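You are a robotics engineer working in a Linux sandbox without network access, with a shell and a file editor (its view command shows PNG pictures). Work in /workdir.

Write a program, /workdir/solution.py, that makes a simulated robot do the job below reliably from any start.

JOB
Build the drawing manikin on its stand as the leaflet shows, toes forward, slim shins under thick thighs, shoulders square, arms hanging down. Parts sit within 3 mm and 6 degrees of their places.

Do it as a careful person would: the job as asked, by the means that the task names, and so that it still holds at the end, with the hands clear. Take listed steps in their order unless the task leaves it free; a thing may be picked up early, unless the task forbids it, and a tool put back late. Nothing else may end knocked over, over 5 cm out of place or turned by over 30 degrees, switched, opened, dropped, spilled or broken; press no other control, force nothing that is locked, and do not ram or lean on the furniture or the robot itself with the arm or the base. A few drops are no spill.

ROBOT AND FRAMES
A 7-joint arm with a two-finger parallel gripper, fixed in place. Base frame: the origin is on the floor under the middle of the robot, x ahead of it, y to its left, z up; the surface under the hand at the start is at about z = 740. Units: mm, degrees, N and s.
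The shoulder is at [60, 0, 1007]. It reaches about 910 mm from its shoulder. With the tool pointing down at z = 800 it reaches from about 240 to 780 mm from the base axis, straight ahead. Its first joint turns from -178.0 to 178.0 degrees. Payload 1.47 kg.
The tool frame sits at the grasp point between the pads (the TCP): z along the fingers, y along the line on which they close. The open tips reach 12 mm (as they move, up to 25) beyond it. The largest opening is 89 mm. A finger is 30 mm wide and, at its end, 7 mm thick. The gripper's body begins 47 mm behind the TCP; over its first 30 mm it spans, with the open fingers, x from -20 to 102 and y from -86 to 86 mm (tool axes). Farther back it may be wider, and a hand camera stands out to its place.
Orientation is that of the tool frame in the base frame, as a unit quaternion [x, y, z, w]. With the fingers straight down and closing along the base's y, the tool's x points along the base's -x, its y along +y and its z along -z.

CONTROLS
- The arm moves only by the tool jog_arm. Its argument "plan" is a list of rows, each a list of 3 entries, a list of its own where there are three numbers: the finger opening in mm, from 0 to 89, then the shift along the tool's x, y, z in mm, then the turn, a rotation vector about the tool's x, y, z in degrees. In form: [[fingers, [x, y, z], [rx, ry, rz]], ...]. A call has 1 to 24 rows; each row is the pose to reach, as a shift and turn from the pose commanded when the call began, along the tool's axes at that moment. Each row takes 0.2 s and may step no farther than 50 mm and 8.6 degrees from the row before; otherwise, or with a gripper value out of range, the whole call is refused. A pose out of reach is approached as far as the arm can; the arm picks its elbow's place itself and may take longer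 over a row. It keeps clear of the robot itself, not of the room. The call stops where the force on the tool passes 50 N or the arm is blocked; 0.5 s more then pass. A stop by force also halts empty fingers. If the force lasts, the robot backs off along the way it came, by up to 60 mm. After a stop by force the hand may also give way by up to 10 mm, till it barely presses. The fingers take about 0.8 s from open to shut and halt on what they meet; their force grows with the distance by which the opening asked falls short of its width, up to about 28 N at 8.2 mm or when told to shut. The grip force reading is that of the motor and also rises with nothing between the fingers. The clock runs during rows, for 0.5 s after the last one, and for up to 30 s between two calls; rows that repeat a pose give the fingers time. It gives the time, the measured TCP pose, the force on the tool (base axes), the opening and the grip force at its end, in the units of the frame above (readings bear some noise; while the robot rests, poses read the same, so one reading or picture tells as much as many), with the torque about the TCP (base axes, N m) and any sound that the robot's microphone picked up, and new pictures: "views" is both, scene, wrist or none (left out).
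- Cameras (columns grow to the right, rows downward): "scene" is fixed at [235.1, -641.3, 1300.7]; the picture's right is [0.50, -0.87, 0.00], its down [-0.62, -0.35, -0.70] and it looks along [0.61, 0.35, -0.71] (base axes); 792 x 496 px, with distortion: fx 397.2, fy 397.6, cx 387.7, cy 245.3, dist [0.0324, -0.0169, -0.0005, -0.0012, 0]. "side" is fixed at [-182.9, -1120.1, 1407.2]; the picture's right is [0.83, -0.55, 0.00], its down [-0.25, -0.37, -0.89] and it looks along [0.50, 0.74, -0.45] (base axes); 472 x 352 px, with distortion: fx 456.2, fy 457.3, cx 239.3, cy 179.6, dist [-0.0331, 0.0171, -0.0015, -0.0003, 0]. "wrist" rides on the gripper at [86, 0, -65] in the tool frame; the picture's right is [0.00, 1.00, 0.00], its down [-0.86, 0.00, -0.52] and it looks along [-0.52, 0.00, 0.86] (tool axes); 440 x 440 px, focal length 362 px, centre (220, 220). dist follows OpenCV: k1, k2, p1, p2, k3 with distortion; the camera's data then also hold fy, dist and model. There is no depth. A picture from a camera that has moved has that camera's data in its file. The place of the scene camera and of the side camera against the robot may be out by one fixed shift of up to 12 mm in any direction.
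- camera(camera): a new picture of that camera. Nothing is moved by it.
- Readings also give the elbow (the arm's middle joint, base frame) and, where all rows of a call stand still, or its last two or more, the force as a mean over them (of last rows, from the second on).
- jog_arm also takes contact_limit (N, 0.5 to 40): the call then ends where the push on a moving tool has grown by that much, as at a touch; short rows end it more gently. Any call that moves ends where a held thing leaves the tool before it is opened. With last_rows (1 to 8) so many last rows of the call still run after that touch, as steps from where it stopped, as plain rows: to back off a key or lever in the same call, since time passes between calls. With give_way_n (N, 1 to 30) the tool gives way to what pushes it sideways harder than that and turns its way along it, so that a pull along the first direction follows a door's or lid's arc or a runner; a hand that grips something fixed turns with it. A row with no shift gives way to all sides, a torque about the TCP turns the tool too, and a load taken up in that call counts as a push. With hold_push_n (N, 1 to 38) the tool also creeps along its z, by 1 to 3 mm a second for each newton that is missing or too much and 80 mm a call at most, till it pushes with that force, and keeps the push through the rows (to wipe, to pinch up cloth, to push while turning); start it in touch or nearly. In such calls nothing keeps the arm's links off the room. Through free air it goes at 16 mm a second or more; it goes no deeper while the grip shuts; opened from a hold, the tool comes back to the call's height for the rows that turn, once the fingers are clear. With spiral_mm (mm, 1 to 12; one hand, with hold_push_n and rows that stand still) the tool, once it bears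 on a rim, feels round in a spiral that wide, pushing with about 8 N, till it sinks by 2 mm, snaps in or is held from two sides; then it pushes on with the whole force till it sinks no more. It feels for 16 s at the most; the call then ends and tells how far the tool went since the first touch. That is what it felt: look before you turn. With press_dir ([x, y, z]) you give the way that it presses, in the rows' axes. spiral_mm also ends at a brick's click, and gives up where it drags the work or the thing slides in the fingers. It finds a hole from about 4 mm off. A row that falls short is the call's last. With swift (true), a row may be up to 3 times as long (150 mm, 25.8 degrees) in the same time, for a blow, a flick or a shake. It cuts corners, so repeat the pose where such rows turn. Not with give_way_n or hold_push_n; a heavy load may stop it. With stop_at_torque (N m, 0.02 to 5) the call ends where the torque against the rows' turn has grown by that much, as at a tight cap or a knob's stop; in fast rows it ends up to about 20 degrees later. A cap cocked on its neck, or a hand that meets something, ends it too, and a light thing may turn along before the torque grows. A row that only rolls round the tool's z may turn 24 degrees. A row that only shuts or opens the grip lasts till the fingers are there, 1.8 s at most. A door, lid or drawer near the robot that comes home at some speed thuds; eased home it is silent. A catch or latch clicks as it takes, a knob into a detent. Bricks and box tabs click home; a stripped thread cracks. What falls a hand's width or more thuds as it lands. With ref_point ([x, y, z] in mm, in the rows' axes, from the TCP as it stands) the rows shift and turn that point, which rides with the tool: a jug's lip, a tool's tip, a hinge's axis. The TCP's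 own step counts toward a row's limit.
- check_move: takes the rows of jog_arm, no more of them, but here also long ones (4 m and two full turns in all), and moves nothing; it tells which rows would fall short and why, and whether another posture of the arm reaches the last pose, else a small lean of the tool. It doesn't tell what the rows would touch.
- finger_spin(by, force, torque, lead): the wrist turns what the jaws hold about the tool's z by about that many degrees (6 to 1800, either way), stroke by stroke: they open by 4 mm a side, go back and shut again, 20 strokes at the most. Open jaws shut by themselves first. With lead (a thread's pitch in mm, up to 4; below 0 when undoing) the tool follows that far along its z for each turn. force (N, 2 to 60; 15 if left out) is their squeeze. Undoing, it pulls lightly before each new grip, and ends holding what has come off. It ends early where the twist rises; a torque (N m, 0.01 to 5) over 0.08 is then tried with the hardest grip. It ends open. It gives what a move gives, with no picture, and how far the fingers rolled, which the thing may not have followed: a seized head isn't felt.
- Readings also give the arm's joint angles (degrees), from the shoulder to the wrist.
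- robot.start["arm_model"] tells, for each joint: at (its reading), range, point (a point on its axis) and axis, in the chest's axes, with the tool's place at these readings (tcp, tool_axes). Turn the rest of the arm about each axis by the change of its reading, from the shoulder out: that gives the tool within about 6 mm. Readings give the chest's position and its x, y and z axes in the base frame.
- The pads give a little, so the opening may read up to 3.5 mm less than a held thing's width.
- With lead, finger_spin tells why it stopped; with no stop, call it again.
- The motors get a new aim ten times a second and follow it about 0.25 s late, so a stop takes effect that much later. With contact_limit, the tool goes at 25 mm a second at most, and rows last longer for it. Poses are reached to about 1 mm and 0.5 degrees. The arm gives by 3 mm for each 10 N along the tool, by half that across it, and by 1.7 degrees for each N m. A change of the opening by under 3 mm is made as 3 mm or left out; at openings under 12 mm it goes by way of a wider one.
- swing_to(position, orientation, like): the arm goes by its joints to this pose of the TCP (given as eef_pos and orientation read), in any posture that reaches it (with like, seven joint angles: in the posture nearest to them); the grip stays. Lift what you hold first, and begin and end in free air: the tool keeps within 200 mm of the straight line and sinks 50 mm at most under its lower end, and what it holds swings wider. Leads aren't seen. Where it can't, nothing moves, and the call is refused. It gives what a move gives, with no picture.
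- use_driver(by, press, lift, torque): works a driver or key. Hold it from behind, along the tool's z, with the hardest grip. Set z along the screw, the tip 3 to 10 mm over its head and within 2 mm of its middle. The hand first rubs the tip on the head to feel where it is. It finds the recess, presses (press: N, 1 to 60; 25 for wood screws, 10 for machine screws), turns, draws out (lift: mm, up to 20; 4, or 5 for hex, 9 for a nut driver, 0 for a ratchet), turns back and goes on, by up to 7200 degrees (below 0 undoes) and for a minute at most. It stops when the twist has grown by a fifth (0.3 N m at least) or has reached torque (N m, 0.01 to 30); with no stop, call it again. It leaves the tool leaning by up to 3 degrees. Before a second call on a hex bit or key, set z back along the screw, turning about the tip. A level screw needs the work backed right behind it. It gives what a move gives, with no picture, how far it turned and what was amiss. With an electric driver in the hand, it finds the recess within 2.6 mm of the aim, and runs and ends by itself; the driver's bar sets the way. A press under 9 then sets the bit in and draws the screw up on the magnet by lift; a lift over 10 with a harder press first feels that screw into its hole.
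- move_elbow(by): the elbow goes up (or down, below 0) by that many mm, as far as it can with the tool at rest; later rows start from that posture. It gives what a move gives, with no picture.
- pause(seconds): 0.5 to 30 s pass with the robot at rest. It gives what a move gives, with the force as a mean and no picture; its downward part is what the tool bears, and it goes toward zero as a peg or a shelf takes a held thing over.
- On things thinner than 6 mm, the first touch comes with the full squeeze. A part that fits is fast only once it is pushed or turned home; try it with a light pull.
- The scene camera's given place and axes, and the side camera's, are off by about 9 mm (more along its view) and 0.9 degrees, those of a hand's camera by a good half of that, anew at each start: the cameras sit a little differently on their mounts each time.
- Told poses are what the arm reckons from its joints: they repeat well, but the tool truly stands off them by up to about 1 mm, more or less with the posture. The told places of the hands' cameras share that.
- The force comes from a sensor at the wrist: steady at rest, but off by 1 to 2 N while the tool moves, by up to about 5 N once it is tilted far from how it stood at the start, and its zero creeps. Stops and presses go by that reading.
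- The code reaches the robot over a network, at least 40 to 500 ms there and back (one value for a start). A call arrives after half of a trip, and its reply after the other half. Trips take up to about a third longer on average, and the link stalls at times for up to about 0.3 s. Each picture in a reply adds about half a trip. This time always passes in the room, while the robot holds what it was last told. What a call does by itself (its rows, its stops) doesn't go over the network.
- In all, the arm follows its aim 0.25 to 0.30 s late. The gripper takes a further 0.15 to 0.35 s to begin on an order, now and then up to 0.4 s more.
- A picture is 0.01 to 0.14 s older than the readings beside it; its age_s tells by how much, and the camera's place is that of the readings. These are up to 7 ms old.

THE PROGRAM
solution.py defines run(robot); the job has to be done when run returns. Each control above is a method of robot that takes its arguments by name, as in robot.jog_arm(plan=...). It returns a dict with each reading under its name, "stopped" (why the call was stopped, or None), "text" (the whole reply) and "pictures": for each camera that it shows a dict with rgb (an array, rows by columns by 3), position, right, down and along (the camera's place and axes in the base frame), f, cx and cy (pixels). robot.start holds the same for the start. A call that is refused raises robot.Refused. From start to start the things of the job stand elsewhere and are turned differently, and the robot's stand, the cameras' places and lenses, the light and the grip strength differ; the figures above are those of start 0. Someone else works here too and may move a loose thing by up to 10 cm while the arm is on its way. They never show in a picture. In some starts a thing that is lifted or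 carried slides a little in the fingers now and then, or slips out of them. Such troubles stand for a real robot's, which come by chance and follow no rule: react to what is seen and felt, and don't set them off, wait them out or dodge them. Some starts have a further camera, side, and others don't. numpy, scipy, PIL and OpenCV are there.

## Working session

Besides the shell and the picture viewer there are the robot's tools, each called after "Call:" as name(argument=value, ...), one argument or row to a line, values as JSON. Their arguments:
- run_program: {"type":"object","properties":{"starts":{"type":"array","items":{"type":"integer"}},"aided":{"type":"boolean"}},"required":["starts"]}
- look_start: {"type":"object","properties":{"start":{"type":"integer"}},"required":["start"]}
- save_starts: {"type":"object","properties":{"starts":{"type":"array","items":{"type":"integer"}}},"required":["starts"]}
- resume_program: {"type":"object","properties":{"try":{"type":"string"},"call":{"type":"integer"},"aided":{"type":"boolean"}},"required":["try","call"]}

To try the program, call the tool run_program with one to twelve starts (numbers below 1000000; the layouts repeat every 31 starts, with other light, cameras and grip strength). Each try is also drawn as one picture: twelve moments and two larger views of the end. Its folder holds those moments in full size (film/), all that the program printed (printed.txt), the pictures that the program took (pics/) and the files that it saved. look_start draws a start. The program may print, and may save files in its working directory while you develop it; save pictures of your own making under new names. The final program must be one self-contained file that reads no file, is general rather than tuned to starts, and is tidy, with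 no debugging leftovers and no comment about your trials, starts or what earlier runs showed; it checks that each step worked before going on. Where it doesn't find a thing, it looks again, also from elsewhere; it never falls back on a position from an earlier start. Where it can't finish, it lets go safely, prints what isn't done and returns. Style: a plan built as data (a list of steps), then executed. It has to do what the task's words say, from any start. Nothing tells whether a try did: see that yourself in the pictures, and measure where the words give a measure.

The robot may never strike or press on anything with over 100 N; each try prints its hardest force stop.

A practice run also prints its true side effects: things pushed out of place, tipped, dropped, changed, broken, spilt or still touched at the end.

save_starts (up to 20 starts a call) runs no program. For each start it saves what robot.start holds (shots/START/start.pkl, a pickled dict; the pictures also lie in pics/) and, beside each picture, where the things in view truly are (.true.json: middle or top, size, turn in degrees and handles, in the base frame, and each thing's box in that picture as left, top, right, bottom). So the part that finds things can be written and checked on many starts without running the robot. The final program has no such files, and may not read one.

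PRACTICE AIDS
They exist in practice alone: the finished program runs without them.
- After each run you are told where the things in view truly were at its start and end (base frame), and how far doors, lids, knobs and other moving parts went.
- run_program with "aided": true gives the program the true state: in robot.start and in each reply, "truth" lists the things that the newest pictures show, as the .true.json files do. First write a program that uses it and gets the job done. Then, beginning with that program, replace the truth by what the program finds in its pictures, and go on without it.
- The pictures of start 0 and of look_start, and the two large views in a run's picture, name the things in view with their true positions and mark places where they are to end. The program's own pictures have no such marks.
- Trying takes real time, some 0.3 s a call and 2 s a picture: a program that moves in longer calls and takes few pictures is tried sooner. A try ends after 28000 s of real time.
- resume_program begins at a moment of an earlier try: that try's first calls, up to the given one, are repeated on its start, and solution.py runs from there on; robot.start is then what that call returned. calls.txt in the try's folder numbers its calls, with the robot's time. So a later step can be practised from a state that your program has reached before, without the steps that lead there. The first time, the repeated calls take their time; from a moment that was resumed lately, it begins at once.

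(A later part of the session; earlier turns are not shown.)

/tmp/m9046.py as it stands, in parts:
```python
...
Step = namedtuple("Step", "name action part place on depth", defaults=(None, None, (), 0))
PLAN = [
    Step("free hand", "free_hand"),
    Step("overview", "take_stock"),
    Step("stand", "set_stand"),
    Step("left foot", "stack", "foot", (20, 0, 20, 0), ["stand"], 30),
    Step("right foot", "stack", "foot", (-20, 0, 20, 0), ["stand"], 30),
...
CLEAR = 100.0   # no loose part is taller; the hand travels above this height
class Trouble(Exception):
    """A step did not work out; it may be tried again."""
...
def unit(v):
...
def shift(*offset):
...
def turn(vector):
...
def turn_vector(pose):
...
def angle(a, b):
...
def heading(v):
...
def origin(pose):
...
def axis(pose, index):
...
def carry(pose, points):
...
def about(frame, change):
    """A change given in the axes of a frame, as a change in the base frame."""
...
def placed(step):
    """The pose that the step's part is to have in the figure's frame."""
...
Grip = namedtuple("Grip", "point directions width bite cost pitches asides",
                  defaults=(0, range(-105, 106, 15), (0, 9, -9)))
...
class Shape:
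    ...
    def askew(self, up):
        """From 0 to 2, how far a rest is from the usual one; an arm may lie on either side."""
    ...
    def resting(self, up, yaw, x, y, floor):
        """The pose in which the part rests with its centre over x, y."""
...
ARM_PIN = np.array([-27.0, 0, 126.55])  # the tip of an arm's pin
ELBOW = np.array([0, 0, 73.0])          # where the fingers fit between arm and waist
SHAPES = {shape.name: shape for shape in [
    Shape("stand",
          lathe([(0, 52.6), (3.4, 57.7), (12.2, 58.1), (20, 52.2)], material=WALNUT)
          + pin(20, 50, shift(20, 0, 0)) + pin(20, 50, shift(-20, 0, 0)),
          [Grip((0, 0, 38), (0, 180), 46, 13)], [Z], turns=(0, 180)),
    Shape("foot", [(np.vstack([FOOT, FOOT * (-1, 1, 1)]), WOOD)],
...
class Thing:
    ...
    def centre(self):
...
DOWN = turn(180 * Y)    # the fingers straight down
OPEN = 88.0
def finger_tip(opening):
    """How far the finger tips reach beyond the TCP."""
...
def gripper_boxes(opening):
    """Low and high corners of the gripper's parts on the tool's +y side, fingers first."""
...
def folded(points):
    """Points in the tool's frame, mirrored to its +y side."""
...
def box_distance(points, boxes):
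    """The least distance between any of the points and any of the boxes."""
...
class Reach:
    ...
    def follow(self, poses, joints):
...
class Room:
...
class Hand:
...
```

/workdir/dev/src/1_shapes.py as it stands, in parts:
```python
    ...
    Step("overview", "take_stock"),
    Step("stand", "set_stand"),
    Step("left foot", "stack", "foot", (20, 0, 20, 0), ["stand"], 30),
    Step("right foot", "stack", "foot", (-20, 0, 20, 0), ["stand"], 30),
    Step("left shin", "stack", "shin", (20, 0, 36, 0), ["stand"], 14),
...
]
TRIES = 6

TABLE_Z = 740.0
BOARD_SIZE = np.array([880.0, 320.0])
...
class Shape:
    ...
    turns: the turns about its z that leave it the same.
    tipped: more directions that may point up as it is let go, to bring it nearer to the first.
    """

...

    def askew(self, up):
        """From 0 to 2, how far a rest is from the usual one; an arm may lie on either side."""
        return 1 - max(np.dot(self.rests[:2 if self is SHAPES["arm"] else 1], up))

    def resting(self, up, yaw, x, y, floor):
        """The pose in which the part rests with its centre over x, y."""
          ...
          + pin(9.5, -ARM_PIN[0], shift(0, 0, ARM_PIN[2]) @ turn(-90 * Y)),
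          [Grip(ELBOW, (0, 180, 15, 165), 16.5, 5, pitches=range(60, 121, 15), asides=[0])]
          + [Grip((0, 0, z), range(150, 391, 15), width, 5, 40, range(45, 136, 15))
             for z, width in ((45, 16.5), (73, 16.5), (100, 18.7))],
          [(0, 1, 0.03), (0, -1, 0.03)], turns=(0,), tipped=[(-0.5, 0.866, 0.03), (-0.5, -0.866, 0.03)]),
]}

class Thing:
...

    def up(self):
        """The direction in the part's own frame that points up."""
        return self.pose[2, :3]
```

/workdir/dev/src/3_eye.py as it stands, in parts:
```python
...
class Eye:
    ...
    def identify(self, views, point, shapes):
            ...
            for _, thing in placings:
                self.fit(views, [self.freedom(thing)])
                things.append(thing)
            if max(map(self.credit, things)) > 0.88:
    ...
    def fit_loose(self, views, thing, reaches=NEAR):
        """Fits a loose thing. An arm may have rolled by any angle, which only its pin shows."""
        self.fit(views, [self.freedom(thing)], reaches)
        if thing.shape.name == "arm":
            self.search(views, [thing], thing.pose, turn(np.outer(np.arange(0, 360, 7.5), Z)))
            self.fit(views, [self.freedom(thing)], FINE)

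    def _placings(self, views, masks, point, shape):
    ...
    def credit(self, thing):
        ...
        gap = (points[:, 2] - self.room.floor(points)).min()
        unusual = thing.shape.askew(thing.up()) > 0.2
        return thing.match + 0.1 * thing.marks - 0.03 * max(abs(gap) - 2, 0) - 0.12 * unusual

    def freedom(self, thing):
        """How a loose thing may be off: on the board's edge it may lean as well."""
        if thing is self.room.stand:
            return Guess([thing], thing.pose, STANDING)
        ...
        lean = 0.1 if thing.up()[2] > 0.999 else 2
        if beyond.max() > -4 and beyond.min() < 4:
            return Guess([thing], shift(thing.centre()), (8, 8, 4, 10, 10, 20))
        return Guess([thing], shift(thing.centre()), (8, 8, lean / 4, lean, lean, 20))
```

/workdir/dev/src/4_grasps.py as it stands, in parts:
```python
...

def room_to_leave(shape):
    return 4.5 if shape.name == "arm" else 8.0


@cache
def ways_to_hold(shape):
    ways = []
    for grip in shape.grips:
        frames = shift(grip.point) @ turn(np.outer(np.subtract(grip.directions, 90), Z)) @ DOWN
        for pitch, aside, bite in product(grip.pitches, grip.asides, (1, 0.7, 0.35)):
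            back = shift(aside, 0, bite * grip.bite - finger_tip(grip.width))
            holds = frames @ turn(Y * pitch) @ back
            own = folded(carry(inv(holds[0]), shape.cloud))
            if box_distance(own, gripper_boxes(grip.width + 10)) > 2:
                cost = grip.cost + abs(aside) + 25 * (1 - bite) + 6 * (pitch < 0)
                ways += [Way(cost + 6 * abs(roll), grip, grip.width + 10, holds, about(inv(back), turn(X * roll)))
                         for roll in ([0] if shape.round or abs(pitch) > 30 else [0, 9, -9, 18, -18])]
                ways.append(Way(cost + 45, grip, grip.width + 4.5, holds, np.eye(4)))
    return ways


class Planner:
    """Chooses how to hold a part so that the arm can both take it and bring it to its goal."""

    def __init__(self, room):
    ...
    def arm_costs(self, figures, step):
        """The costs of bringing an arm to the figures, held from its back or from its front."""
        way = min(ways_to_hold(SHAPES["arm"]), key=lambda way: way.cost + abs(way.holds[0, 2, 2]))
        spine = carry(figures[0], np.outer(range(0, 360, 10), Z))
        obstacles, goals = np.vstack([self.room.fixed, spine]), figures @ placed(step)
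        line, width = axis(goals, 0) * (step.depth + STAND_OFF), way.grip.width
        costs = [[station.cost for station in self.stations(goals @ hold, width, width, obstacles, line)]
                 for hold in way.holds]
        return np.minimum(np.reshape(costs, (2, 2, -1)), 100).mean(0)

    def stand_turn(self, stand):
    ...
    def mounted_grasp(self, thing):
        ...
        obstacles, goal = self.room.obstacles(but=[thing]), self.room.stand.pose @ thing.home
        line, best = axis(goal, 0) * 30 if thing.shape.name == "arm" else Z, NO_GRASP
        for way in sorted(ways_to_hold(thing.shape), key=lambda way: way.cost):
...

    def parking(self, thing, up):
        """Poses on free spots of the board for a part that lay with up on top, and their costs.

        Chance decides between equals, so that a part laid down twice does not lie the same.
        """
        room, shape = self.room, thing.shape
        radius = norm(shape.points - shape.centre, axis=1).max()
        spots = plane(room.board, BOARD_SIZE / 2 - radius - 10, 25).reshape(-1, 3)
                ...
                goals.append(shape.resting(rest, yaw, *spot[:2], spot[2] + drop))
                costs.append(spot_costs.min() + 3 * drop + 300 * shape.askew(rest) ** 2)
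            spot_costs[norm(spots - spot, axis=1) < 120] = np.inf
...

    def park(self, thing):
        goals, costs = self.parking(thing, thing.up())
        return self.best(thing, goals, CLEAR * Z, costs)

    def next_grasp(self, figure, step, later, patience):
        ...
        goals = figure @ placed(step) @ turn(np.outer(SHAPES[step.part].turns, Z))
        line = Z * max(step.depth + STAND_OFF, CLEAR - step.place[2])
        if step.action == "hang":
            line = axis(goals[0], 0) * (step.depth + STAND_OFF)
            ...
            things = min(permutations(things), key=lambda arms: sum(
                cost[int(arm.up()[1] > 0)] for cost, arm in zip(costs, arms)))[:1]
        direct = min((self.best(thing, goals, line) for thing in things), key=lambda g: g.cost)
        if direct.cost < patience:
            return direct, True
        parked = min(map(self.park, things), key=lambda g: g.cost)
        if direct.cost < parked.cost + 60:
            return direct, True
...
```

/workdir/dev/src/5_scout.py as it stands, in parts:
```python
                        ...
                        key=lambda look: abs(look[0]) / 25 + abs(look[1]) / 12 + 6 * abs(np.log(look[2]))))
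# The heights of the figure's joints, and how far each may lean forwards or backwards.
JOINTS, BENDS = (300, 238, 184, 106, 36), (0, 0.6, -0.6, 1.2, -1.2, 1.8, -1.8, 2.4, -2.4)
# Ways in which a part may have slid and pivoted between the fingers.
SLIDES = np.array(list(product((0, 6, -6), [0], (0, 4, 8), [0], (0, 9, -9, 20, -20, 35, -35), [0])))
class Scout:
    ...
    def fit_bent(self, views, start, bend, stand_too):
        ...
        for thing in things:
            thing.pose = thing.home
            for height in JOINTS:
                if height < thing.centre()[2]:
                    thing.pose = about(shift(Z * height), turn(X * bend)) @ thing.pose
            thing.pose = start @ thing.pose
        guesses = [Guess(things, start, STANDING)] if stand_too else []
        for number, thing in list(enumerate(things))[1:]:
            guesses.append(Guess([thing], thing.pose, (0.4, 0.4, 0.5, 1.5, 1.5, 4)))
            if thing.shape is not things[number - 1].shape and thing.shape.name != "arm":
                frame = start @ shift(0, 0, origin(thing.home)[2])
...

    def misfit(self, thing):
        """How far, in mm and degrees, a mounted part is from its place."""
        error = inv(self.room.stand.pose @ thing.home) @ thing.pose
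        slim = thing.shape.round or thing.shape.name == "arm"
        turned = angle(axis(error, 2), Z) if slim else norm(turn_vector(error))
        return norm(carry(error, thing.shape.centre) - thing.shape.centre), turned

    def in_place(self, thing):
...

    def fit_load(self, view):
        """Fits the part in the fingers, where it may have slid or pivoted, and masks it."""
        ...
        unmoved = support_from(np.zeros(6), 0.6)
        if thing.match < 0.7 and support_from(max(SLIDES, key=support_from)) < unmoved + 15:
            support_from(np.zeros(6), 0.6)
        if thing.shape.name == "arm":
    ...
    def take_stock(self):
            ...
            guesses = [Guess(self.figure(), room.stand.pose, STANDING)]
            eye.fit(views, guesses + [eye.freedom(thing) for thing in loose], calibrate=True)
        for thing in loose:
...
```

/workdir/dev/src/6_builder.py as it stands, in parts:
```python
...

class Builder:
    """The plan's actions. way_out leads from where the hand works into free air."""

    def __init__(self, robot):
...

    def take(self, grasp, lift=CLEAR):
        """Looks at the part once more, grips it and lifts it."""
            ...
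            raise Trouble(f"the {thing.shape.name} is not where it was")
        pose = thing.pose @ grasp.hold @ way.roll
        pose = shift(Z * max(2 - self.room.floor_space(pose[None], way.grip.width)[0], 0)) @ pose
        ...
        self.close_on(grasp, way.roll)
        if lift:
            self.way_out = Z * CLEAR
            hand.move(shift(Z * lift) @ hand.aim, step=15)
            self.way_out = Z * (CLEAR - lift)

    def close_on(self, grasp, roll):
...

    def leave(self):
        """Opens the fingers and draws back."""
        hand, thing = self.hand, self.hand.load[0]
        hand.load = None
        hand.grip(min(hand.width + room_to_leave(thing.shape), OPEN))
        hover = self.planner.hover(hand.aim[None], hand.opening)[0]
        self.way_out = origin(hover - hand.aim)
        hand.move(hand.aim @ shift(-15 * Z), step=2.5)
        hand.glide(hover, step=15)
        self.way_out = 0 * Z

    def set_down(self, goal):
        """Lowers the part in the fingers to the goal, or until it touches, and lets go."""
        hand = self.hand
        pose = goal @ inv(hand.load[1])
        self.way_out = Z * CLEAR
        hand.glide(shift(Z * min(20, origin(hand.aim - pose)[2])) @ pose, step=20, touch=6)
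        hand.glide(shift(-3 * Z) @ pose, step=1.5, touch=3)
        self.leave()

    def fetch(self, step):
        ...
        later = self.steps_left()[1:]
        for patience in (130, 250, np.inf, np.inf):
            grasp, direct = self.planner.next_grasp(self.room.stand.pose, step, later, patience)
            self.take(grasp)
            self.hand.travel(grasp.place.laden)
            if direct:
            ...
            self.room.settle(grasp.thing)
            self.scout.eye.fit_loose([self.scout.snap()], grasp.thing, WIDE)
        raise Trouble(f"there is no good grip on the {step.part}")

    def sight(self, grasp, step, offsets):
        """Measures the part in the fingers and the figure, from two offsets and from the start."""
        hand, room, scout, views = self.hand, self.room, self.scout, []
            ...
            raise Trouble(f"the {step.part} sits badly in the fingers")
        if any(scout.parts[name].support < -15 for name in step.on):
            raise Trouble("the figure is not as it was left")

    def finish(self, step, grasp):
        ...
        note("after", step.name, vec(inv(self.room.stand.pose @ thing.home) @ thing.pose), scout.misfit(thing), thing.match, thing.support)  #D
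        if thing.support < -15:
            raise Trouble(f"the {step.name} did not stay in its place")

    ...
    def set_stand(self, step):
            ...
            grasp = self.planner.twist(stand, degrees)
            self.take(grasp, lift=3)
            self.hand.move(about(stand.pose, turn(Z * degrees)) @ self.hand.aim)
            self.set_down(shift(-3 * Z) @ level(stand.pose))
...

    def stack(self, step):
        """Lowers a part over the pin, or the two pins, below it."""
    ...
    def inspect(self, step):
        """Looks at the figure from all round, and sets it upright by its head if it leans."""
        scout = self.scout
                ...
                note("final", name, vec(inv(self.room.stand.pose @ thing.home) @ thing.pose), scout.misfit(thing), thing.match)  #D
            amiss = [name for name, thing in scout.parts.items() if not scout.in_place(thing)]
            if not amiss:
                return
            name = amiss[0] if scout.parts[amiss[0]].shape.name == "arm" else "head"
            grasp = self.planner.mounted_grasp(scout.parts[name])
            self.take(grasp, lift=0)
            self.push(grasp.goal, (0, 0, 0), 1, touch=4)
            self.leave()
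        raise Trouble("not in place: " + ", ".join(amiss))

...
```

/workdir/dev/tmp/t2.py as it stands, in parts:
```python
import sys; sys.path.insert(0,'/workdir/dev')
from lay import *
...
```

View /tmp/b.png

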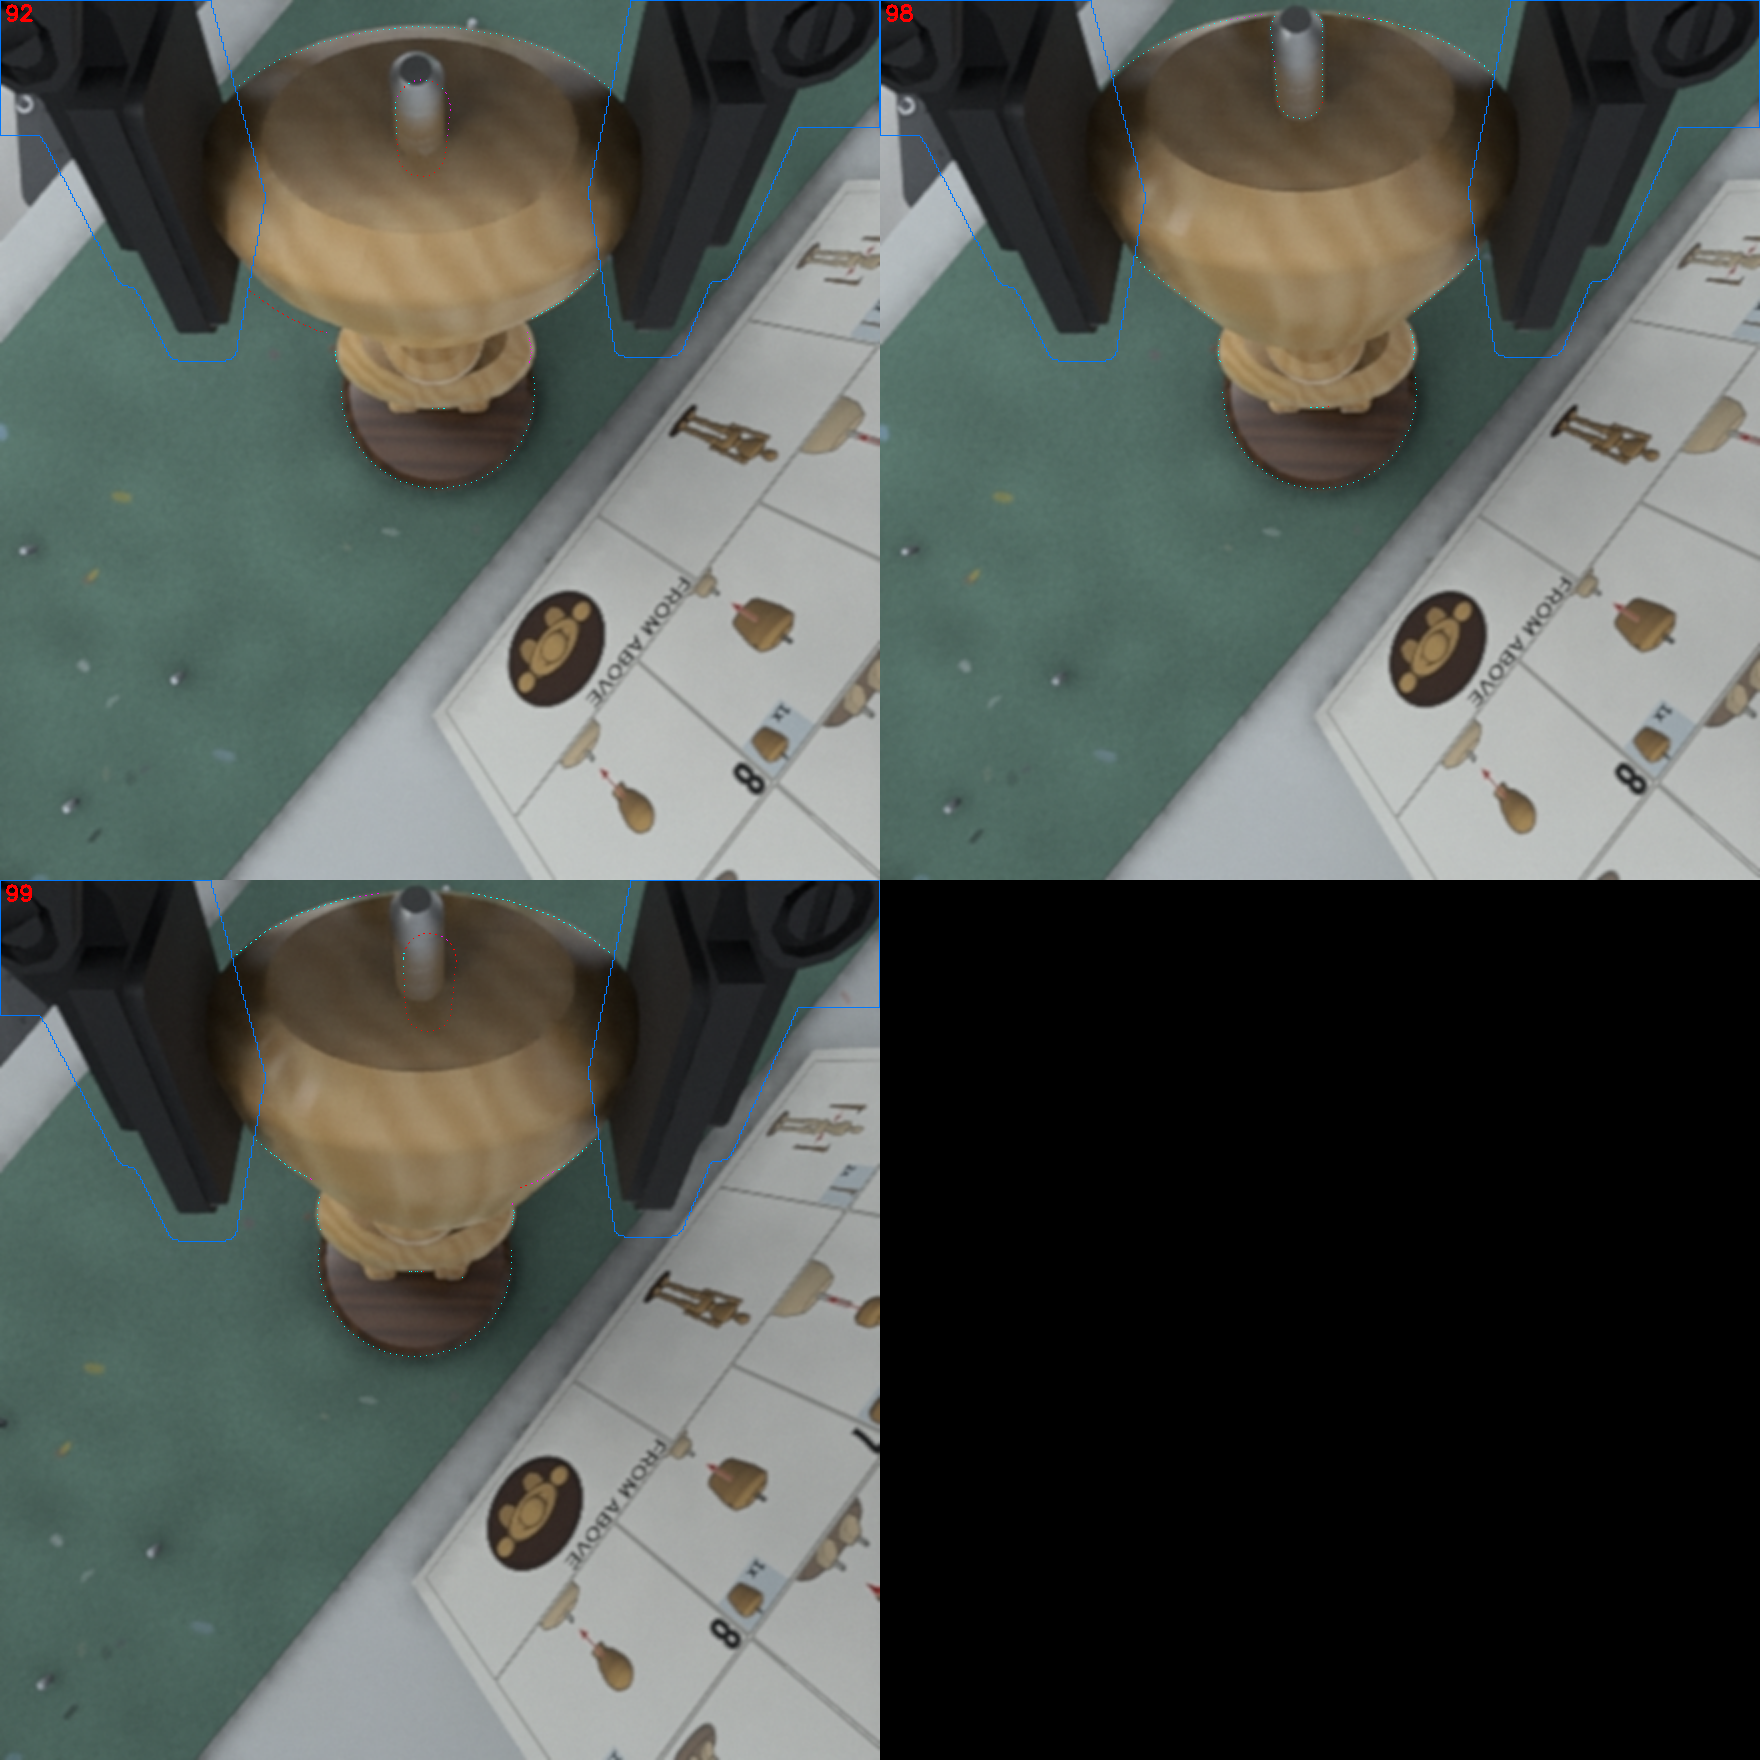

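```bash
cd /workdir/dev; cp -r src src_032; cat > tmp/e1.py <<'EOF'
import sys; sys.path.insert(0,'/workdir/dev')
from rep import *
rep(1,'''    Step("stand", "set_stand"),
''','''    Step("stand", "set_stand"),
    Step("upright", "set_upright"),
''','''    def askew(self, up):
        """From 0 to 2, how far a rest is from the usual one; an arm may lie on either side."""
        return 1 - max(np.dot(self.rests[:2 if self is SHAPES["arm"] else 1], up))

''','','''    tipped: more directions that may point up as it is let go, to bring it nearer to the first.
''','''    tipped: more directions that may point up as it is let go, so that it tips into a rest.
''','''          [Grip(ELBOW, (0, 180, 15, 165), 16.5, 5, pitches=range(60, 121, 15), asides=[0])]
          + [Grip((0, 0, z), range(150, 391, 15), width, 5, 40, range(45, 136, 15))
             for z, width in ((45, 16.5), (73, 16.5), (100, 18.7))],
          [(0, 1, 0.03), (0, -1, 0.03)], turns=(0,), tipped=[(-0.5, 0.866, 0.03), (-0.5, -0.866, 0.03)]),
''','''          [Grip(ELBOW, (15, 165), 16.5, 5, 0, range(60, 121, 15), [0]),
           Grip(ELBOW, (0, 180), 16.5, 5, 20, range(60, 121, 15), [0]),
           Grip((0, 0, 12), range(165, 376, 15), 14.3, 5, 70, range(60, 121, 15))]
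          + [Grip((0, 0, z), range(150, 391, 15), width, 5, 50, range(45, 136, 15))
             for z, width in ((45, 16.5), (73, 16.5), (100, 18.7))],
          [(0, 1, 0.03), (0, -1, 0.03)], turns=(0,),
          tipped=[(-0.5, 0.866, 0.03), (-0.5, -0.866, 0.03), (0, 0.3, -0.954), (0, -0.3, -0.954)]),
''','''    def up(self):
''','''    def is_arm(self):
        return self.shape.name == "arm"

    def bent(self, bend):
        """Its pose in the figure's frame if each joint under it leans by that much."""
        pose = self.home
        for height in JOINTS:
            if height < carry(self.home, self.shape.centre)[2]:
                pose = about(shift(Z * height), turn(X * bend)) @ pose
        return pose

    def up(self):
''','''TRIES = 6
''','''TRIES = 6
JOINTS = (300, 238, 184, 106, 36)   # the heights at which the figure can lean
''')
rep(3,'''        self.fit(views, [self.freedom(thing)], reaches)
        if thing.shape.name == "arm":
            self.search(views, [thing], thing.pose, turn(np.outer(np.arange(0, 360, 7.5), Z)))
            self.fit(views, [self.freedom(thing)], FINE)
''','''        self.fit(views, [self.freedom(thing, len(views))], reaches)
        if thing.is_arm():
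            self.search(views, [thing], thing.pose, turn(np.outer(np.arange(0, 360, 7.5), Z)))
            self.fit(views, [self.freedom(thing, len(views))], FINE)
''','''self.fit(views, [self.freedom(thing)])
''','''self.fit(views, [self.freedom(thing, len(views))])
''','''        unusual = thing.shape.askew(thing.up()) > 0.2
''','''        unusual = thing.up()[2] < 0.8 and not thing.is_arm()
''','''    def freedom(self, thing):
        """How a loose thing may be off: on the board's edge it may lean as well."""
''','''    def freedom(self, thing, views):
        """How a loose thing may be off. On the board's edge it may lean, if enough views tell."""
''','''        if beyond.max() > -4 and beyond.min() < 4:
''','''        if views > 1 and beyond.max() > -4 and beyond.min() < 4:
''')
rep(4,'''def room_to_leave(shape):
    return 4.5 if shape.name == "arm" else 8.0


@cache
def ways_to_hold(shape):
    ways = []
    for grip in shape.grips:
        frames = shift(grip.point) @ turn(np.outer(np.subtract(grip.directions, 90), Z)) @ DOWN
        for pitch, aside, bite in product(grip.pitches, grip.asides, (1, 0.7, 0.35)):
            back = shift(aside, 0, bite * grip.bite - finger_tip(grip.width))
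            holds = frames @ turn(Y * pitch) @ back
            own = folded(carry(inv(holds[0]), shape.cloud))
            if box_distance(own, gripper_boxes(grip.width + 10)) > 2:
                cost = grip.cost + abs(aside) + 25 * (1 - bite) + 6 * (pitch < 0)
                ways += [Way(cost + 6 * abs(roll), grip, grip.width + 10, holds, about(inv(back), turn(X * roll)))
                         for roll in ([0] if shape.round or abs(pitch) > 30 else [0, 9, -9, 18, -18])]
                ways.append(Way(cost + 45, grip, grip.width + 4.5, holds, np.eye(4)))
    return ways
''','''def room_to_leave(shape):
    return 4.5 if shape.name == "arm" else 8.0


def holds_of(grip, pitch, aside=0, bite=1):
    frames = shift(grip.point) @ turn(np.outer(np.subtract(grip.directions, 90), Z)) @ DOWN
    return frames @ turn(Y * pitch) @ shift(aside, 0, bite * grip.bite - finger_tip(grip.width))


@cache
def ways_to_hold(shape):
    ways = []
    for grip in shape.grips:
        for pitch, aside, bite in product(grip.pitches, grip.asides, (1, 0.7, 0.35)):
            holds, opening = holds_of(grip, pitch, aside, bite), grip.width + 10
            if box_distance(folded(carry(inv(holds[0]), shape.cloud)), gripper_boxes(opening)) > 2:
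                cost = grip.cost + abs(aside) + 25 * (1 - bite) + 6 * (pitch < 0)
                pivot = shift(carry(inv(holds[0]), np.array(grip.point)))
                rolls = [0] if shape.round or abs(pitch) > 30 else [0, 9, -9, 18, -18]
                ways += [Way(cost + 6 * abs(roll), grip, opening, holds, about(pivot, turn(X * roll)))
                         for roll in rolls]
                ways.append(Way(cost + 45, grip, grip.width + 4.5, holds, np.eye(4)))
    return ways
''','''        way = min(ways_to_hold(SHAPES["arm"]), key=lambda way: way.cost + abs(way.holds[0, 2, 2]))
''','''        grips = SHAPES["arm"].grips[:2]
''','''step.depth + STAND_OFF), way.grip.width
        costs = [[station.cost for station in self.stations(goals @ hold, width, width, obstacles, line)]
                 for hold in way.holds]
        return np.minimum(np.reshape(costs, (2, 2, -1)), 100).mean(0)
''','''step.depth + STAND_OFF), grips[0].width
        costs = [[[place.cost for place in self.stations(goals @ hold, width, width, obstacles, line)]
                  for hold in holds_of(grip, 90)] for grip in grips]
        return np.minimum(costs, 100).mean(0)
''','''if thing.shape.name == "arm" else Z, NO_GRASP''','''if thing.is_arm() else Z, NO_GRASP''',
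'''    def parking(self, thing, up):
        """Poses on free spots of the board for a part that lay with up on top, and their costs.

        Chance decides between equals, so that a part laid down twice does not lie the same.
        """
        room, shape = self.room, thing.shape
''','''    def parking(self, thing, up, flip=False):
        """Poses on free spots of the board for a part that lay with up on top, and their costs.

        The part had best stand; an arm had best lie on the same side or, to flip, on the other.
        Chance decides between equals, so that a part laid down twice does not lie the same.
        """
        room, shape = self.room, thing.shape
        wanted = (-Y if flip == (up[1] > 0) else Y) if thing.is_arm() else Z
''','''300 * shape.askew(rest) ** 2''','''300 * (1 - wanted @ rest) ** 2''',
'''    def park(self, thing):
        goals, costs = self.parking(thing, thing.up())
''','''    def park(self, thing, flip=False):
        goals, costs = self.parking(thing, thing.up(), flip)
''','''        line = Z * max(step.depth + STAND_OFF, CLEAR - step.place[2])
''','''        line, flip = Z * max(step.depth + STAND_OFF, CLEAR - step.place[2]), False
''','''in zip(costs, arms)))[:1]
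''','''in zip(costs, arms)))[:1]
            flip = costs[0][int(things[0].up()[1] > 0)] > min(99, costs[0].min() + 30)
''','''        parked = min(map(self.park, things), key=lambda g: g.cost)
''','''        parked = min((self.park(thing, flip) for thing in things), key=lambda g: g.cost)
''')
rep(5,'''# The heights of the figure's joints, and how far each may lean forwards or backwards.
JOINTS, BENDS = (300, 238, 184, 106, 36), (0, 0.6, -0.6, 1.2, -1.2, 1.8, -1.8, 2.4, -2.4)
''','''# How far each of the figure's joints may lean forwards or backwards.
BENDS = (0, 0.6, -0.6, 1.2, -1.2, 1.8, -1.8, 2.4, -2.4, 3, -3)
''','''            thing.pose = thing.home
            for height in JOINTS:
                if height < thing.centre()[2]:
                    thing.pose = about(shift(Z * height), turn(X * bend)) @ thing.pose
            thing.pose = start @ thing.pose
''','''            thing.pose = start @ thing.bent(bend)
''','''and thing.shape.name != "arm":''','''and not thing.is_arm():''',
'''    def misfit(self, thing):
        """How far, in mm and degrees, a mounted part is from its place."""
        error = inv(self.room.stand.pose @ thing.home) @ thing.pose
        slim = thing.shape.round or thing.shape.name == "arm"
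        turned = angle(axis(error, 2), Z) if slim else norm(turn_vector(error))
        return norm(carry(error, thing.shape.centre) - thing.shape.centre), turned
''','''    def misfit(self, thing, point=None):
        """How far, in mm and degrees, a mounted part's centre or point is from its place."""
        error = inv(self.room.stand.pose @ thing.home) @ thing.pose
        point = thing.shape.centre if point is None else point
        slim = thing.shape.round or thing.is_arm()
        turned = angle(axis(error, 2), Z) if slim else norm(turn_vector(error))
        return norm(carry(error, point) - point), turned
''','''        if thing.match < 0.7 and support_from(max(SLIDES, key=support_from)) < unmoved + 15:
''','''        doubtful = thing.match < 0.7 or thing.marks < -0.1
        if doubtful and support_from(max(SLIDES, key=support_from)) < unmoved + 15:
''','''        if thing.shape.name == "arm":
''','''        if thing.is_arm():
''','''[eye.freedom(thing) for thing in loose]''','''[eye.freedom(thing, len(views)) for thing in loose]''')
between(6,'''    def take(self, grasp, lift=CLEAR):''','''        pose = thing.pose @ grasp.hold @ way.roll''','''    def approach(self, grasp):
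        """Looks at the part from close by; tells whether it lies as the grasp takes it to."""
        hand, eye, thing = self.hand, self.scout.eye, grasp.thing
        hand.grip(grasp.way.opening)
        hand.travel(grasp.pick.empty)
        view, before, up = self.scout.snap(), thing.centre(), thing.up()
        if thing in self.scout.figure()[1:]:
            eye.fit([view], [Guess([thing], thing.pose, (0.7,) * 6)])
        else:
            eye.fit_loose([view], thing)
            if eye.stray_wood(view, thing.centre(), 90):
                raise Trouble(f"something new lies by the {thing.shape.name}")
        note("take", thing.shape.name, grasp.cost, grasp.way.cost, vec(grasp.hold), thing.centre() - before, thing.match, thing.support)  #D
        if thing.match < 0.55 or norm(thing.centre() - before) > 6:
            raise Trouble(f"the {thing.shape.name} is not where it was")
        return angle(thing.up(), up) < 18

    def take(self, grasp, lift=CLEAR):
        """Goes straight to the part that was approached, grips it and lifts it."""
        hand, thing, way = self.hand, grasp.thing, grasp.way
''')
rep(6,'''        if lift:
            self.way_out = Z * CLEAR
            hand.move(shift(Z * lift) @ hand.aim, step=15)
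            self.way_out = Z * (CLEAR - lift)
''','''        if thing not in self.scout.figure()[1:]:
            self.way_out = Z * CLEAR
            hand.move(shift(Z * lift) @ hand.aim, step=15)
            self.way_out = Z * (CLEAR - lift)
''','''        """Goes straight to the part that was approached, grips it and lifts it."""''','''        """Goes straight to the part that was approached, grips it and lifts it if it is loose."""''')
between(6,'''    def leave(self):''','''    def set_down(''','''    def leave(self):
        """Opens the fingers and draws back.

        Beside a hung arm the inner finger keeps outwards, or it would drag the figure along.
        """
        hand, thing = self.hand, self.hand.load[0]
        hand.load = None
        hand.grip(min(hand.width + room_to_leave(thing.shape), OPEN))
        back = -15 * axis(hand.aim, 2)
        if thing.is_arm() and thing.home is not None:
            outward = axis(thing.pose, 0)
            hand.move(shift(1.2 * outward) @ hand.aim)
            back += outward * max(3.5 - back @ outward, 0)
        hover = self.planner.hover(hand.aim[None], hand.opening)[0]
        self.way_out = origin(hover - hand.aim)
        hand.move(shift(back) @ hand.aim, step=2.5)
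        hand.glide(hover, step=15)
        self.way_out = 0 * Z

''')
rep(6,'''(130, 250, np.inf, np.inf):''','''(130, 250, np.inf, np.inf, np.inf):''','''            self.take(grasp)
            self.hand.travel''','''            if not self.approach(grasp):
                continue
            self.take(grasp)
            self.hand.travel''','''grasp.thing, WIDE)
''','''grasp.thing, WIDE)
            note("parked", grasp.thing.up(), grasp.thing.match)  #D
            if grasp.thing.match < 0.6:
                self.scout.take_stock()
''','''        if any(scout.parts[name].support < -15 for name in step.on):
''','''        if not all(scout.stays(scout.parts[name]) for name in step.on):
''','''        if thing.support < -15:
''','''        if not scout.stays(thing):
''','''            self.take(grasp, lift=3)
''','''            self.approach(grasp)
            self.take(grasp, lift=3)
''','''    def stack(self, step):''','''    def set_upright(self, step):
        """Straightens the figure if it has come to lean."""
        body = [thing for thing in self.scout.figure() if not thing.is_arm()]
        top = max(body, key=self.scout.misfit)
        if self.scout.misfit(top)[0] > 4:
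            self.set_right(top)
            self.scout.find_mounted(self.scout.figure_views())

    def set_right(self, thing):
        """Moves a mounted part to its place; the parts under it follow.

        Arms stick on their pins until they are some degrees out of plumb. Rocking the figure
        that far both ways by its head leaves them hanging straight.
        """
        grasp = self.planner.mounted_grasp(thing)
        self.approach(grasp)
        self.take(grasp)
        if not thing.is_arm():
            self.push(shift(2 * Z) @ thing.pose, (0, 0, 0), 1)
            hung = thing.shape.name == "head" and "left arm" in self.scout.parts
            for bend in (ROCK, -ROCK, 0) if hung else [0]:
                self.push(shift(2 * Z) @ self.room.stand.pose @ thing.bent(bend), (0, 0, 0), 2.5, 6)
        self.push(grasp.goal, (0, 0, 0), 1, touch=4)
        self.leave()

    def stack(self, step):''','''

class Builder:''','''ROCK = 1.4  # how far each joint is bent to rock the figure


class Builder:''')
between(6,'''            amiss = [name for''','''        raise Trouble("not in place''','''            amiss = [name for name, thing in scout.parts.items() if not scout.in_place(thing)]
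            if not amiss:
                return
            thing, head = scout.parts[amiss[0]], scout.parts["head"]
            swung = thing.is_arm() and scout.misfit(thing, ARM_PIN * Z)[0] < 2
            self.set_right(head if swung or "head" in amiss else thing)
''')
rep(6,'''"""Looks at the figure from all round, and sets it upright by its head if it leans."""''','''"""Looks at the figure from all round, and sets right what is out of place."""''')
rep(5,'''    def fit_load(self, view):''','''    def stays(self, thing):
        """Whether the last fit found a mounted part, and near enough to its place to go on."""
        return thing.support > -15 and self.misfit(thing)[0] < 7

    def fit_load(self, view):''')
EOF
python tmp/e1.py && python build.py; cat tmp/t9.py; cat tmp/t2.py
```

```text
1958 lines
import sys; sys.path.insert(0,'/workdir/dev')
from lay import *
# fallen parts: python t9.py seed count part[,rest]
rng=np.random.default_rng(int(sys.argv[1])); want=sys.argv[3].split(',')
for trial in range(int(sys.argv[2])):
    s=int(rng.integers(31)); st,room,hand,eye=world(s); pl=Planner(room); stand=room.stand=[t for t in room.things if t.shape.name=='stand'][0]; stand.home=np.eye(4)
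    room.studs=room.studs[KDTree(np.vstack([carry(t.pose,t.shape.cloud) for t in room.things])).query(room.studs)[0]>8]
    d=pl.stand_turn(stand); stand.pose=stand.pose@turn(Z*d)
    if axis(stand.pose,1)@origin(stand.pose)<0: stand.pose=stand.pose@turn(Z*180)
    i=rng.choice([i for i,p in enumerate(PLAN) if p.part and want[0] in (p.part,'any')]); p=PLAN[i]
    for q in PLAN[3:i]:
        t=[t for t in room.things if t.home is None and t.shape.name==q.part][0]; t.home=placed(q); t.pose=stand.pose@t.home
    t=[t for t in room.things if t.home is None and t.shape.name==p.part][0]; c=t.centre(); ob=KDTree(room.obstacles(but=[t]))
    k=int(want[1]) if len(want)>1 else int(rng.integers(1,len(t.shape.rests)))
    while True:
        x=c+rng.normal(0,60,3); t.pose=t.shape.resting(t.shape.rests[k],rng.uniform(0,360),*x[:2],room.floor(x)); pts=carry(t.pose,t.shape.cloud)
        if ob.query(pts)[0].min()>3 and np.ptp(room.floor(pts))==0: break
    if t.shape.round: t.pose=t.pose@turn(Z*(heading(t.up())+90))
    out=f'{s:2d} {p.part} rest{k} r={norm(x[:2]):.0f} uv={carry(inv(room.board),x)[:2].round()} gap={ob.query(pts)[0].min():.0f}'; t0=time.time(); q=hand.joints
    try:
        for pat in (130,250,np.inf,np.inf):
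            g,direct=pl.next_grasp(stand.pose,p,PLAN[i+1:],pat) if p.part in('arm',) or len([u for u in room.things if u.home is None and u.shape is t.shape])==1 else (lambda keep:(room.things.remove(keep),pl.next_grasp(stand.pose,p,PLAN[i+1:],pat))[1])([u for u in room.things if u.home is None and u.shape is t.shape and u is not t][0])
            room.route(q,g.pick.empty,g.way.opening); room.route(g.pick.laden,g.place.laden,g.way.grip.width,(g.thing,inv(g.hold))); q=g.place.empty
            g.thing.pose=g.goal; out+=f' {"D" if direct else "P"}[{g.thing.shape.name[:2]} {g.cost:.0f} {angle(axis(g.pick.pose,2),-Z):.0f}/{angle(axis(g.place.pose,2),-Z):.0f}'+('' if direct else f' up{g.thing.up().round(1)}')+']'; direct or room.settle(g.thing)
            if direct: break
        else: out+=' FAIL loop'
    except Trouble as e: out+=f' FAIL {e}'
    print(out,round(time.time()-t0),flush=True)
import sys; sys.path.insert(0,'/workdir/dev')
from lay import *
for s in map(int,sys.argv[1:]):
    st,room,hand,eye=world(s); pl=Planner(room); stand=room.stand=[t for t in room.things if t.shape.name=='stand'][0]; stand.home=np.eye(4)
    room.studs=room.studs[KDTree(np.vstack([carry(t.pose,t.shape.cloud) for t in room.things])).query(room.studs)[0]>8]
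    t0=time.time(); d=pl.stand_turn(stand); out=[]
    if d: stand.pose=pl.twist(stand,d).goal
    if axis(stand.pose,1)@origin(stand.pose)<0: stand.pose=stand.pose@turn(Z*180)
    rel=(heading(axis(stand.pose,0))-heading(origin(stand.pose)))%180; q=hand.joints
    for t in room.things:
        if t.shape.round and t.up()[2]<.9: t.pose=t.pose@turn(Z*(heading(t.up())+90))
    for i,p in list(enumerate(PLAN))[3:15]:
        t1=time.time(); note=''
        try:
            for n in range(3):
                g,direct=pl.next_grasp(stand.pose,p,PLAN[i+1:],(130,250,np.inf)[n])
                r1=room.route(q,g.pick.empty,g.way.opening); r2=room.route(g.pick.laden,g.place.laden,g.way.grip.width,(g.thing,inv(g.hold))); q=g.place.empty
                g.thing.pose=g.goal; direct or room.settle(g.thing); os.environ.get("V") and p.part=="arm" and print(direct,g.thing.centre().round(),g.thing.up(),heading(axis(g.goal,2)),g.way.grip.point,g.place.laden.round(),origin(stand.pose))
                if direct: break
                note+=f'R[{g.thing.shape.name[:2]}{g.cost:.0f}/{angle(axis(g.pick.pose,2),-Z):.0f}/{angle(axis(g.place.pose,2),-Z):.0f}]'
            else: raise Trouble('loop')
        except Trouble as e: out.append(f'FAIL {p.name} {note} {e};'); t=[t for t in room.things if t.home is None and t.shape.name==p.part][0]; t.home=1; t.pose=stand.pose@placed(p); continue
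        g.thing.home=1; dt=time.time()-t1
        if g.cost>65 or note or dt>8: out.append(f'{p.part[:2]}{note}:{g.cost:.0f}/{angle(axis(g.pick.pose,2),-Z):.0f}/{angle(axis(g.place.pose,2),-Z):.0f}'+(f'roll{turn_vector(g.way.roll)[0]:.0f}' if norm(turn_vector(g.way.roll))>1 else '')+(f'({dt:.0f}s)' if dt>5 else ''))
    print('%2d r=%d turn %d rel %d'%(s,norm(origin(stand.pose)[:2]),d,rel),' '.join(out),round(time.time()-t0),flush=True)
```

```bash
cd /workdir/dev; cat > tmp/t12.py <<'EOF'
import sys; sys.path.insert(0,'/workdir/dev')
from lay import *
# wrong-side arms
for s in map(int,sys.argv[1:]):
  for side in (1,-1):
    st,room,hand,eye=world(s); pl=Planner(room); stand=room.stand=[t for t in room.things if t.shape.name=='stand'][0]; stand.home=np.eye(4)
    room.studs=room.studs[KDTree(np.vstack([carry(t.pose,t.shape.cloud) for t in room.things])).query(room.studs)[0]>8]
    d=pl.stand_turn(stand); stand.pose=stand.pose@turn(Z*d)
    if axis(stand.pose,1)@origin(stand.pose)<0: stand.pose=stand.pose@turn(Z*180)
    i=len(PLAN)-2; p=PLAN[i]
    for q in PLAN[4:i]:
        t=[t for t in room.things if t.home is None and t.shape.name==q.part][0]; t.home=placed(q); t.pose=stand.pose@t.home
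    t=[t for t in room.things if t.home is None][0]
    if t.up()[1]*side<0: t.pose=t.pose@turn(Z*180)
    out=f'{s:2d} side {side} r={norm(origin(stand.pose)[:2]):.0f} costs {pl.arm_costs(stand.pose[None],p)[:,0].round()}'; t0=time.time(); q=hand.joints
    try:
        for pat in (130,250,np.inf,np.inf,np.inf):
            g,direct=pl.next_grasp(stand.pose,p,PLAN[i+1:],pat)
            room.route(q,g.pick.empty,g.way.opening); room.route(g.pick.laden,g.place.laden,g.way.grip.width,(g.thing,inv(g.hold))); q=g.place.empty
            g.thing.pose=g.goal; out+=f' {"D" if direct else "P"}[{g.cost:.0f} {angle(axis(g.pick.pose,2),-Z):.0f}/{angle(axis(g.place.pose,2),-Z):.0f} h{origin(g.hold).round()}'+('' if direct else f' up{g.thing.up().round(1)}')+']'
            if direct: break
            room.settle(t)
            if t.up()[2]<-.5:
                c=t.point(Z*136)+70*unit(-axis(t.pose,2)*(1,1,0)); up=t.shape.rests[int(t.up()[1]<0)]; h=heading(axis(t.pose,2)); t.pose=t.shape.resting(up,0,*c[:2],749); t.pose=t.shape.resting(up,h-heading(axis(t.pose,2)),*c[:2],749); out+=f' uv{carry(inv(room.board),c)[:2].round()}'
        else: out+=' FAIL loop'
    except Trouble as e: out+=f' FAIL {e}'
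    print(out,round(time.time()-t0),flush=True)
EOF
export OMP_NUM_THREADS=1; cat vis.py | head -20; (python tmp/t12.py 1 13 20 > /tmp/o1 2>&1 & python tmp/t12.py 2 10 16 > /tmp/o2 2>&1; wait); cat /tmp/o1 /tmp/o2
```

```text
import sys,time,pickle,os
src=''.join(open('/workdir/dev/src/'+f).read() for f in sorted(os.listdir('/workdir/dev/src')) if f[0] in '123456')
for a,b in getattr(sys,'PATCH',[]): assert a in src,a; src=src.replace(a,b)
open(f'/tmp/m{os.getpid()}.py','w').write(src); exec(compile(src,f'/tmp/m{os.getpid()}.py','exec'))
from mont import mont
np.set_printoptions(precision=2,suppress=True,linewidth=200)
def load(path):
    D=pickle.load(open(path,'rb')); st=D['start']; room=Room(Reach(st)); hand=Hand(type('R',(),dict(start=st)),room); eye=Eye(hand,st)
    return D,room,hand,eye
def truths(L):
    T={}
    for l in L:
        for t in l['truth'] or []: T[tuple(t['centre'])]=dict(t,name=t['name'][8:])
    return list(T.values())
def draw(eye,view,things,S=2,reach=3,box=None):
    im=cv2.resize(np.clip(view.rgb,0,255).astype(np.uint8),None,fx=S,fy=S,interpolation=cv2.INTER_CUBIC)
    c,_=cv2.findContours(cv2.resize(np.uint8(view.blocked),None,fx=S,fy=S,interpolation=cv2.INTER_NEAREST),cv2.RETR_LIST,cv2.CHAIN_APPROX_NONE); cv2.drawContours(im,c,-1,(0,120,255),1); P=[]
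    for t,o in eye._outlines(view,things,eye._others(view,things)):
        e=eye._edges(view,o,reach); P.append(o.pixels)
        for p,m in zip(o.pixels,e): cv2.circle(im,tuple(np.int32((p+.5)*S)),1 if S>2 else 0,(0,255,255) if abs(m)<1.3 else (255,0,255) if np.isfinite(m) else (255,0,0),-1)
 1 side 1 r=701 costs [100.   4.] P[102 10/10 h[ 6. 22. 36.] up[0.1 1.  0. ]] D[50 10/90 h[ 6. 22. 73.]] 8
 1 side -1 r=701 costs [100.   4.] P[386 32/77 h[ -0. -25.  41.] up[ 0.   0.3 -1. ]] uv[-352. -125.] D[50 10/90 h[ 6. 22. 73.]] 10
13 side 1 r=690 costs [100.   4.] D[50 10/90 h[ 6. 22. 73.]] 3
13 side -1 r=690 costs [100.   4.] P[395 32/77 h[ -0. -25.  41.] up[ 0.   0.3 -1. ]] uv[-352. -125.] D[50 10/90 h[ 6. 22. 73.]] 14
20 side 1 r=522 costs [52.  4.] D[50 10/90 h[ 6. 22. 73.]] 3
20 side -1 r=522 costs [52.  4.] P[400 32/77 h[ -0. -25.  41.] up[ 0.   0.3 -1. ]] uv[-352. -125.] D[50 10/90 h[ 6. 22. 73.]] 15
 2 side 1 r=626 costs [100.   4.] D[74 6/90 h[ 0. 23. 73.]] 3
 2 side -1 r=626 costs [100.   4.] P[389 17/92 h[ -0. -25.  15.] up[ 0.   0.3 -1. ]] uv[-41. -10.] D[51 10/90 h[ 6. 22. 73.]] 23
10 side 1 r=622 costs [100.   4.] D[50 10/90 h[ 6. 22. 73.]] 3
10 side -1 r=622 costs [100.   4.] P[388 17/92 h[ -0. -25.  15.] up[ 0.   0.3 -1. ]] uv[-316.  -36.] D[50 10/90 h[ 6. 22. 73.]] 19
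16 side 1 r=534 costs [100.   4.] D[50 10/90 h[ 6. 22. 73.]] 3
16 side -1 r=534 costs [100.   4.] P[394 32/77 h[ -0. -25.  41.] up[ 0.   0.3 -1. ]] uv[-352. -125.] D[50 10/90 h[ 6. 22. 73.]] 17
```

```bash
cd /workdir/dev; export OMP_NUM_THREADS=1; cat > tmp/f5.py <<'EOF'
import sys; sys.path.insert(0,'/workdir/dev')
from rv import *
for n in map(int,sys.argv[2:]):
    b,v=state(sys.argv[1],n); print(n,end=' '); b.scout.fit_load(v)
EOF
python tmp/f5.py 032_21 90 91 92 93 94 95 96 97 98 99 115 116 117;  python tmp/f5.py 032_10 169 170 171 172 188 189 190; python tmp/f3.py 032_10 188 191 arm; grep -h " load " ../runs/032*/notes.txt | awk '{m=$(NF-1); if (m<-0.1) c[$4]++; n[$4]++} END{for(k in n) print k, c[k], n[k]}'
```

```text
90 load chest [-2.84 -0.06 -0.16  0.31  4.32 -0.09] 0.85 0.64 185.00
91 load chest [-3.07 -0.08 -0.02  0.08  4.28  0.25] 0.98 0.60 230.00
92 load chest [-2.19 -0.08 -0.55  0.12 -0.34 -0.14] 1.00 -0.16 179.00
93 load chest [-5.02 -0.08 -0.73  0.35  7.07  0.04] 0.93 0.64 229.00
94 load chest [-4.8   0.01 -0.91  0.1   6.96  0.05] 0.96 0.58 226.00
95 load chest [-4.11 -0.1  -1.18 -0.02  0.5  -0.18] 0.95 0.09 177.00
96 load chest [-6.19 -0.06 -0.49  0.2  10.24 -0.01] 0.88 0.65 177.00
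97 load chest [-6.15 -0.02 -0.65  0.05 10.14  0.29] 0.93 0.65 187.00
98 load chest [-5.54 -0.03 -1.1  -0.02  9.6   0.29] 0.93 0.73 173.00
99 load chest [-6.55 -0.04 -0.37  0.13  9.84  0.27] 0.93 0.55 161.00
115 load chest [ 0.06  0.09 -0.27  0.26  0.6  -0.5 ] 0.83 0.26 104.00
116 load chest [ 0.07  0.03 -0.21 -0.03  0.73 -0.15] 0.67 0.20 63.00
117 load chest [-0.22 -0.02 -0.28 -0.08  0.25  0.17] 0.65 0.14 35.00
169 load arm [ 1.91  0.37  0.29 11.81  0.32 -1.69] 0.87 0.06 30.00
170 load arm [  1.81  -2.25   1.14 -33.92   1.52  -1.13] 0.93 0.00 68.00
171 load arm [-0.68  0.89  4.51 14.53 -0.82 -0.88] 1.00 0.60 134.00
172 load arm [-0.63  0.88  4.5  14.52 -0.81 -0.89] 1.00 0.56 132.00
188 load arm [-0.12 -0.27 -0.02 -0.83  0.1  -0.46] 0.98 0.66 78.00
189 load arm [ -0.53  -3.36   0.89 -31.12   0.27  -0.21] 0.98 0.00 95.00
190 load arm [-0.14 -0.21  0.   -0.64  0.13 -0.36] 1.00 0.50 156.00
188 [ 446.  313. 1022.] [ 68.  20.   1. 114. -78. 102. 136.] ar[472 302 989]-158/0 ar[584 227 972]-11/5
189 [ 445.  312. 1023.] [ 68.  25.   1. 107. -74. 107. 135.] ar[470 298 990]-165/0 ar[584 227 972]-11/5
190 [ 450.  303. 1008.] [ 67.  41.  -2.  84. -63. 121. 132.] ar[468 281 975]174/1 ar[584 227 972]-11/5
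waist  36
chest 7 59
foot  88
arm 1 101
hips 3 51
shin 2 96
head  48
thigh  96
```

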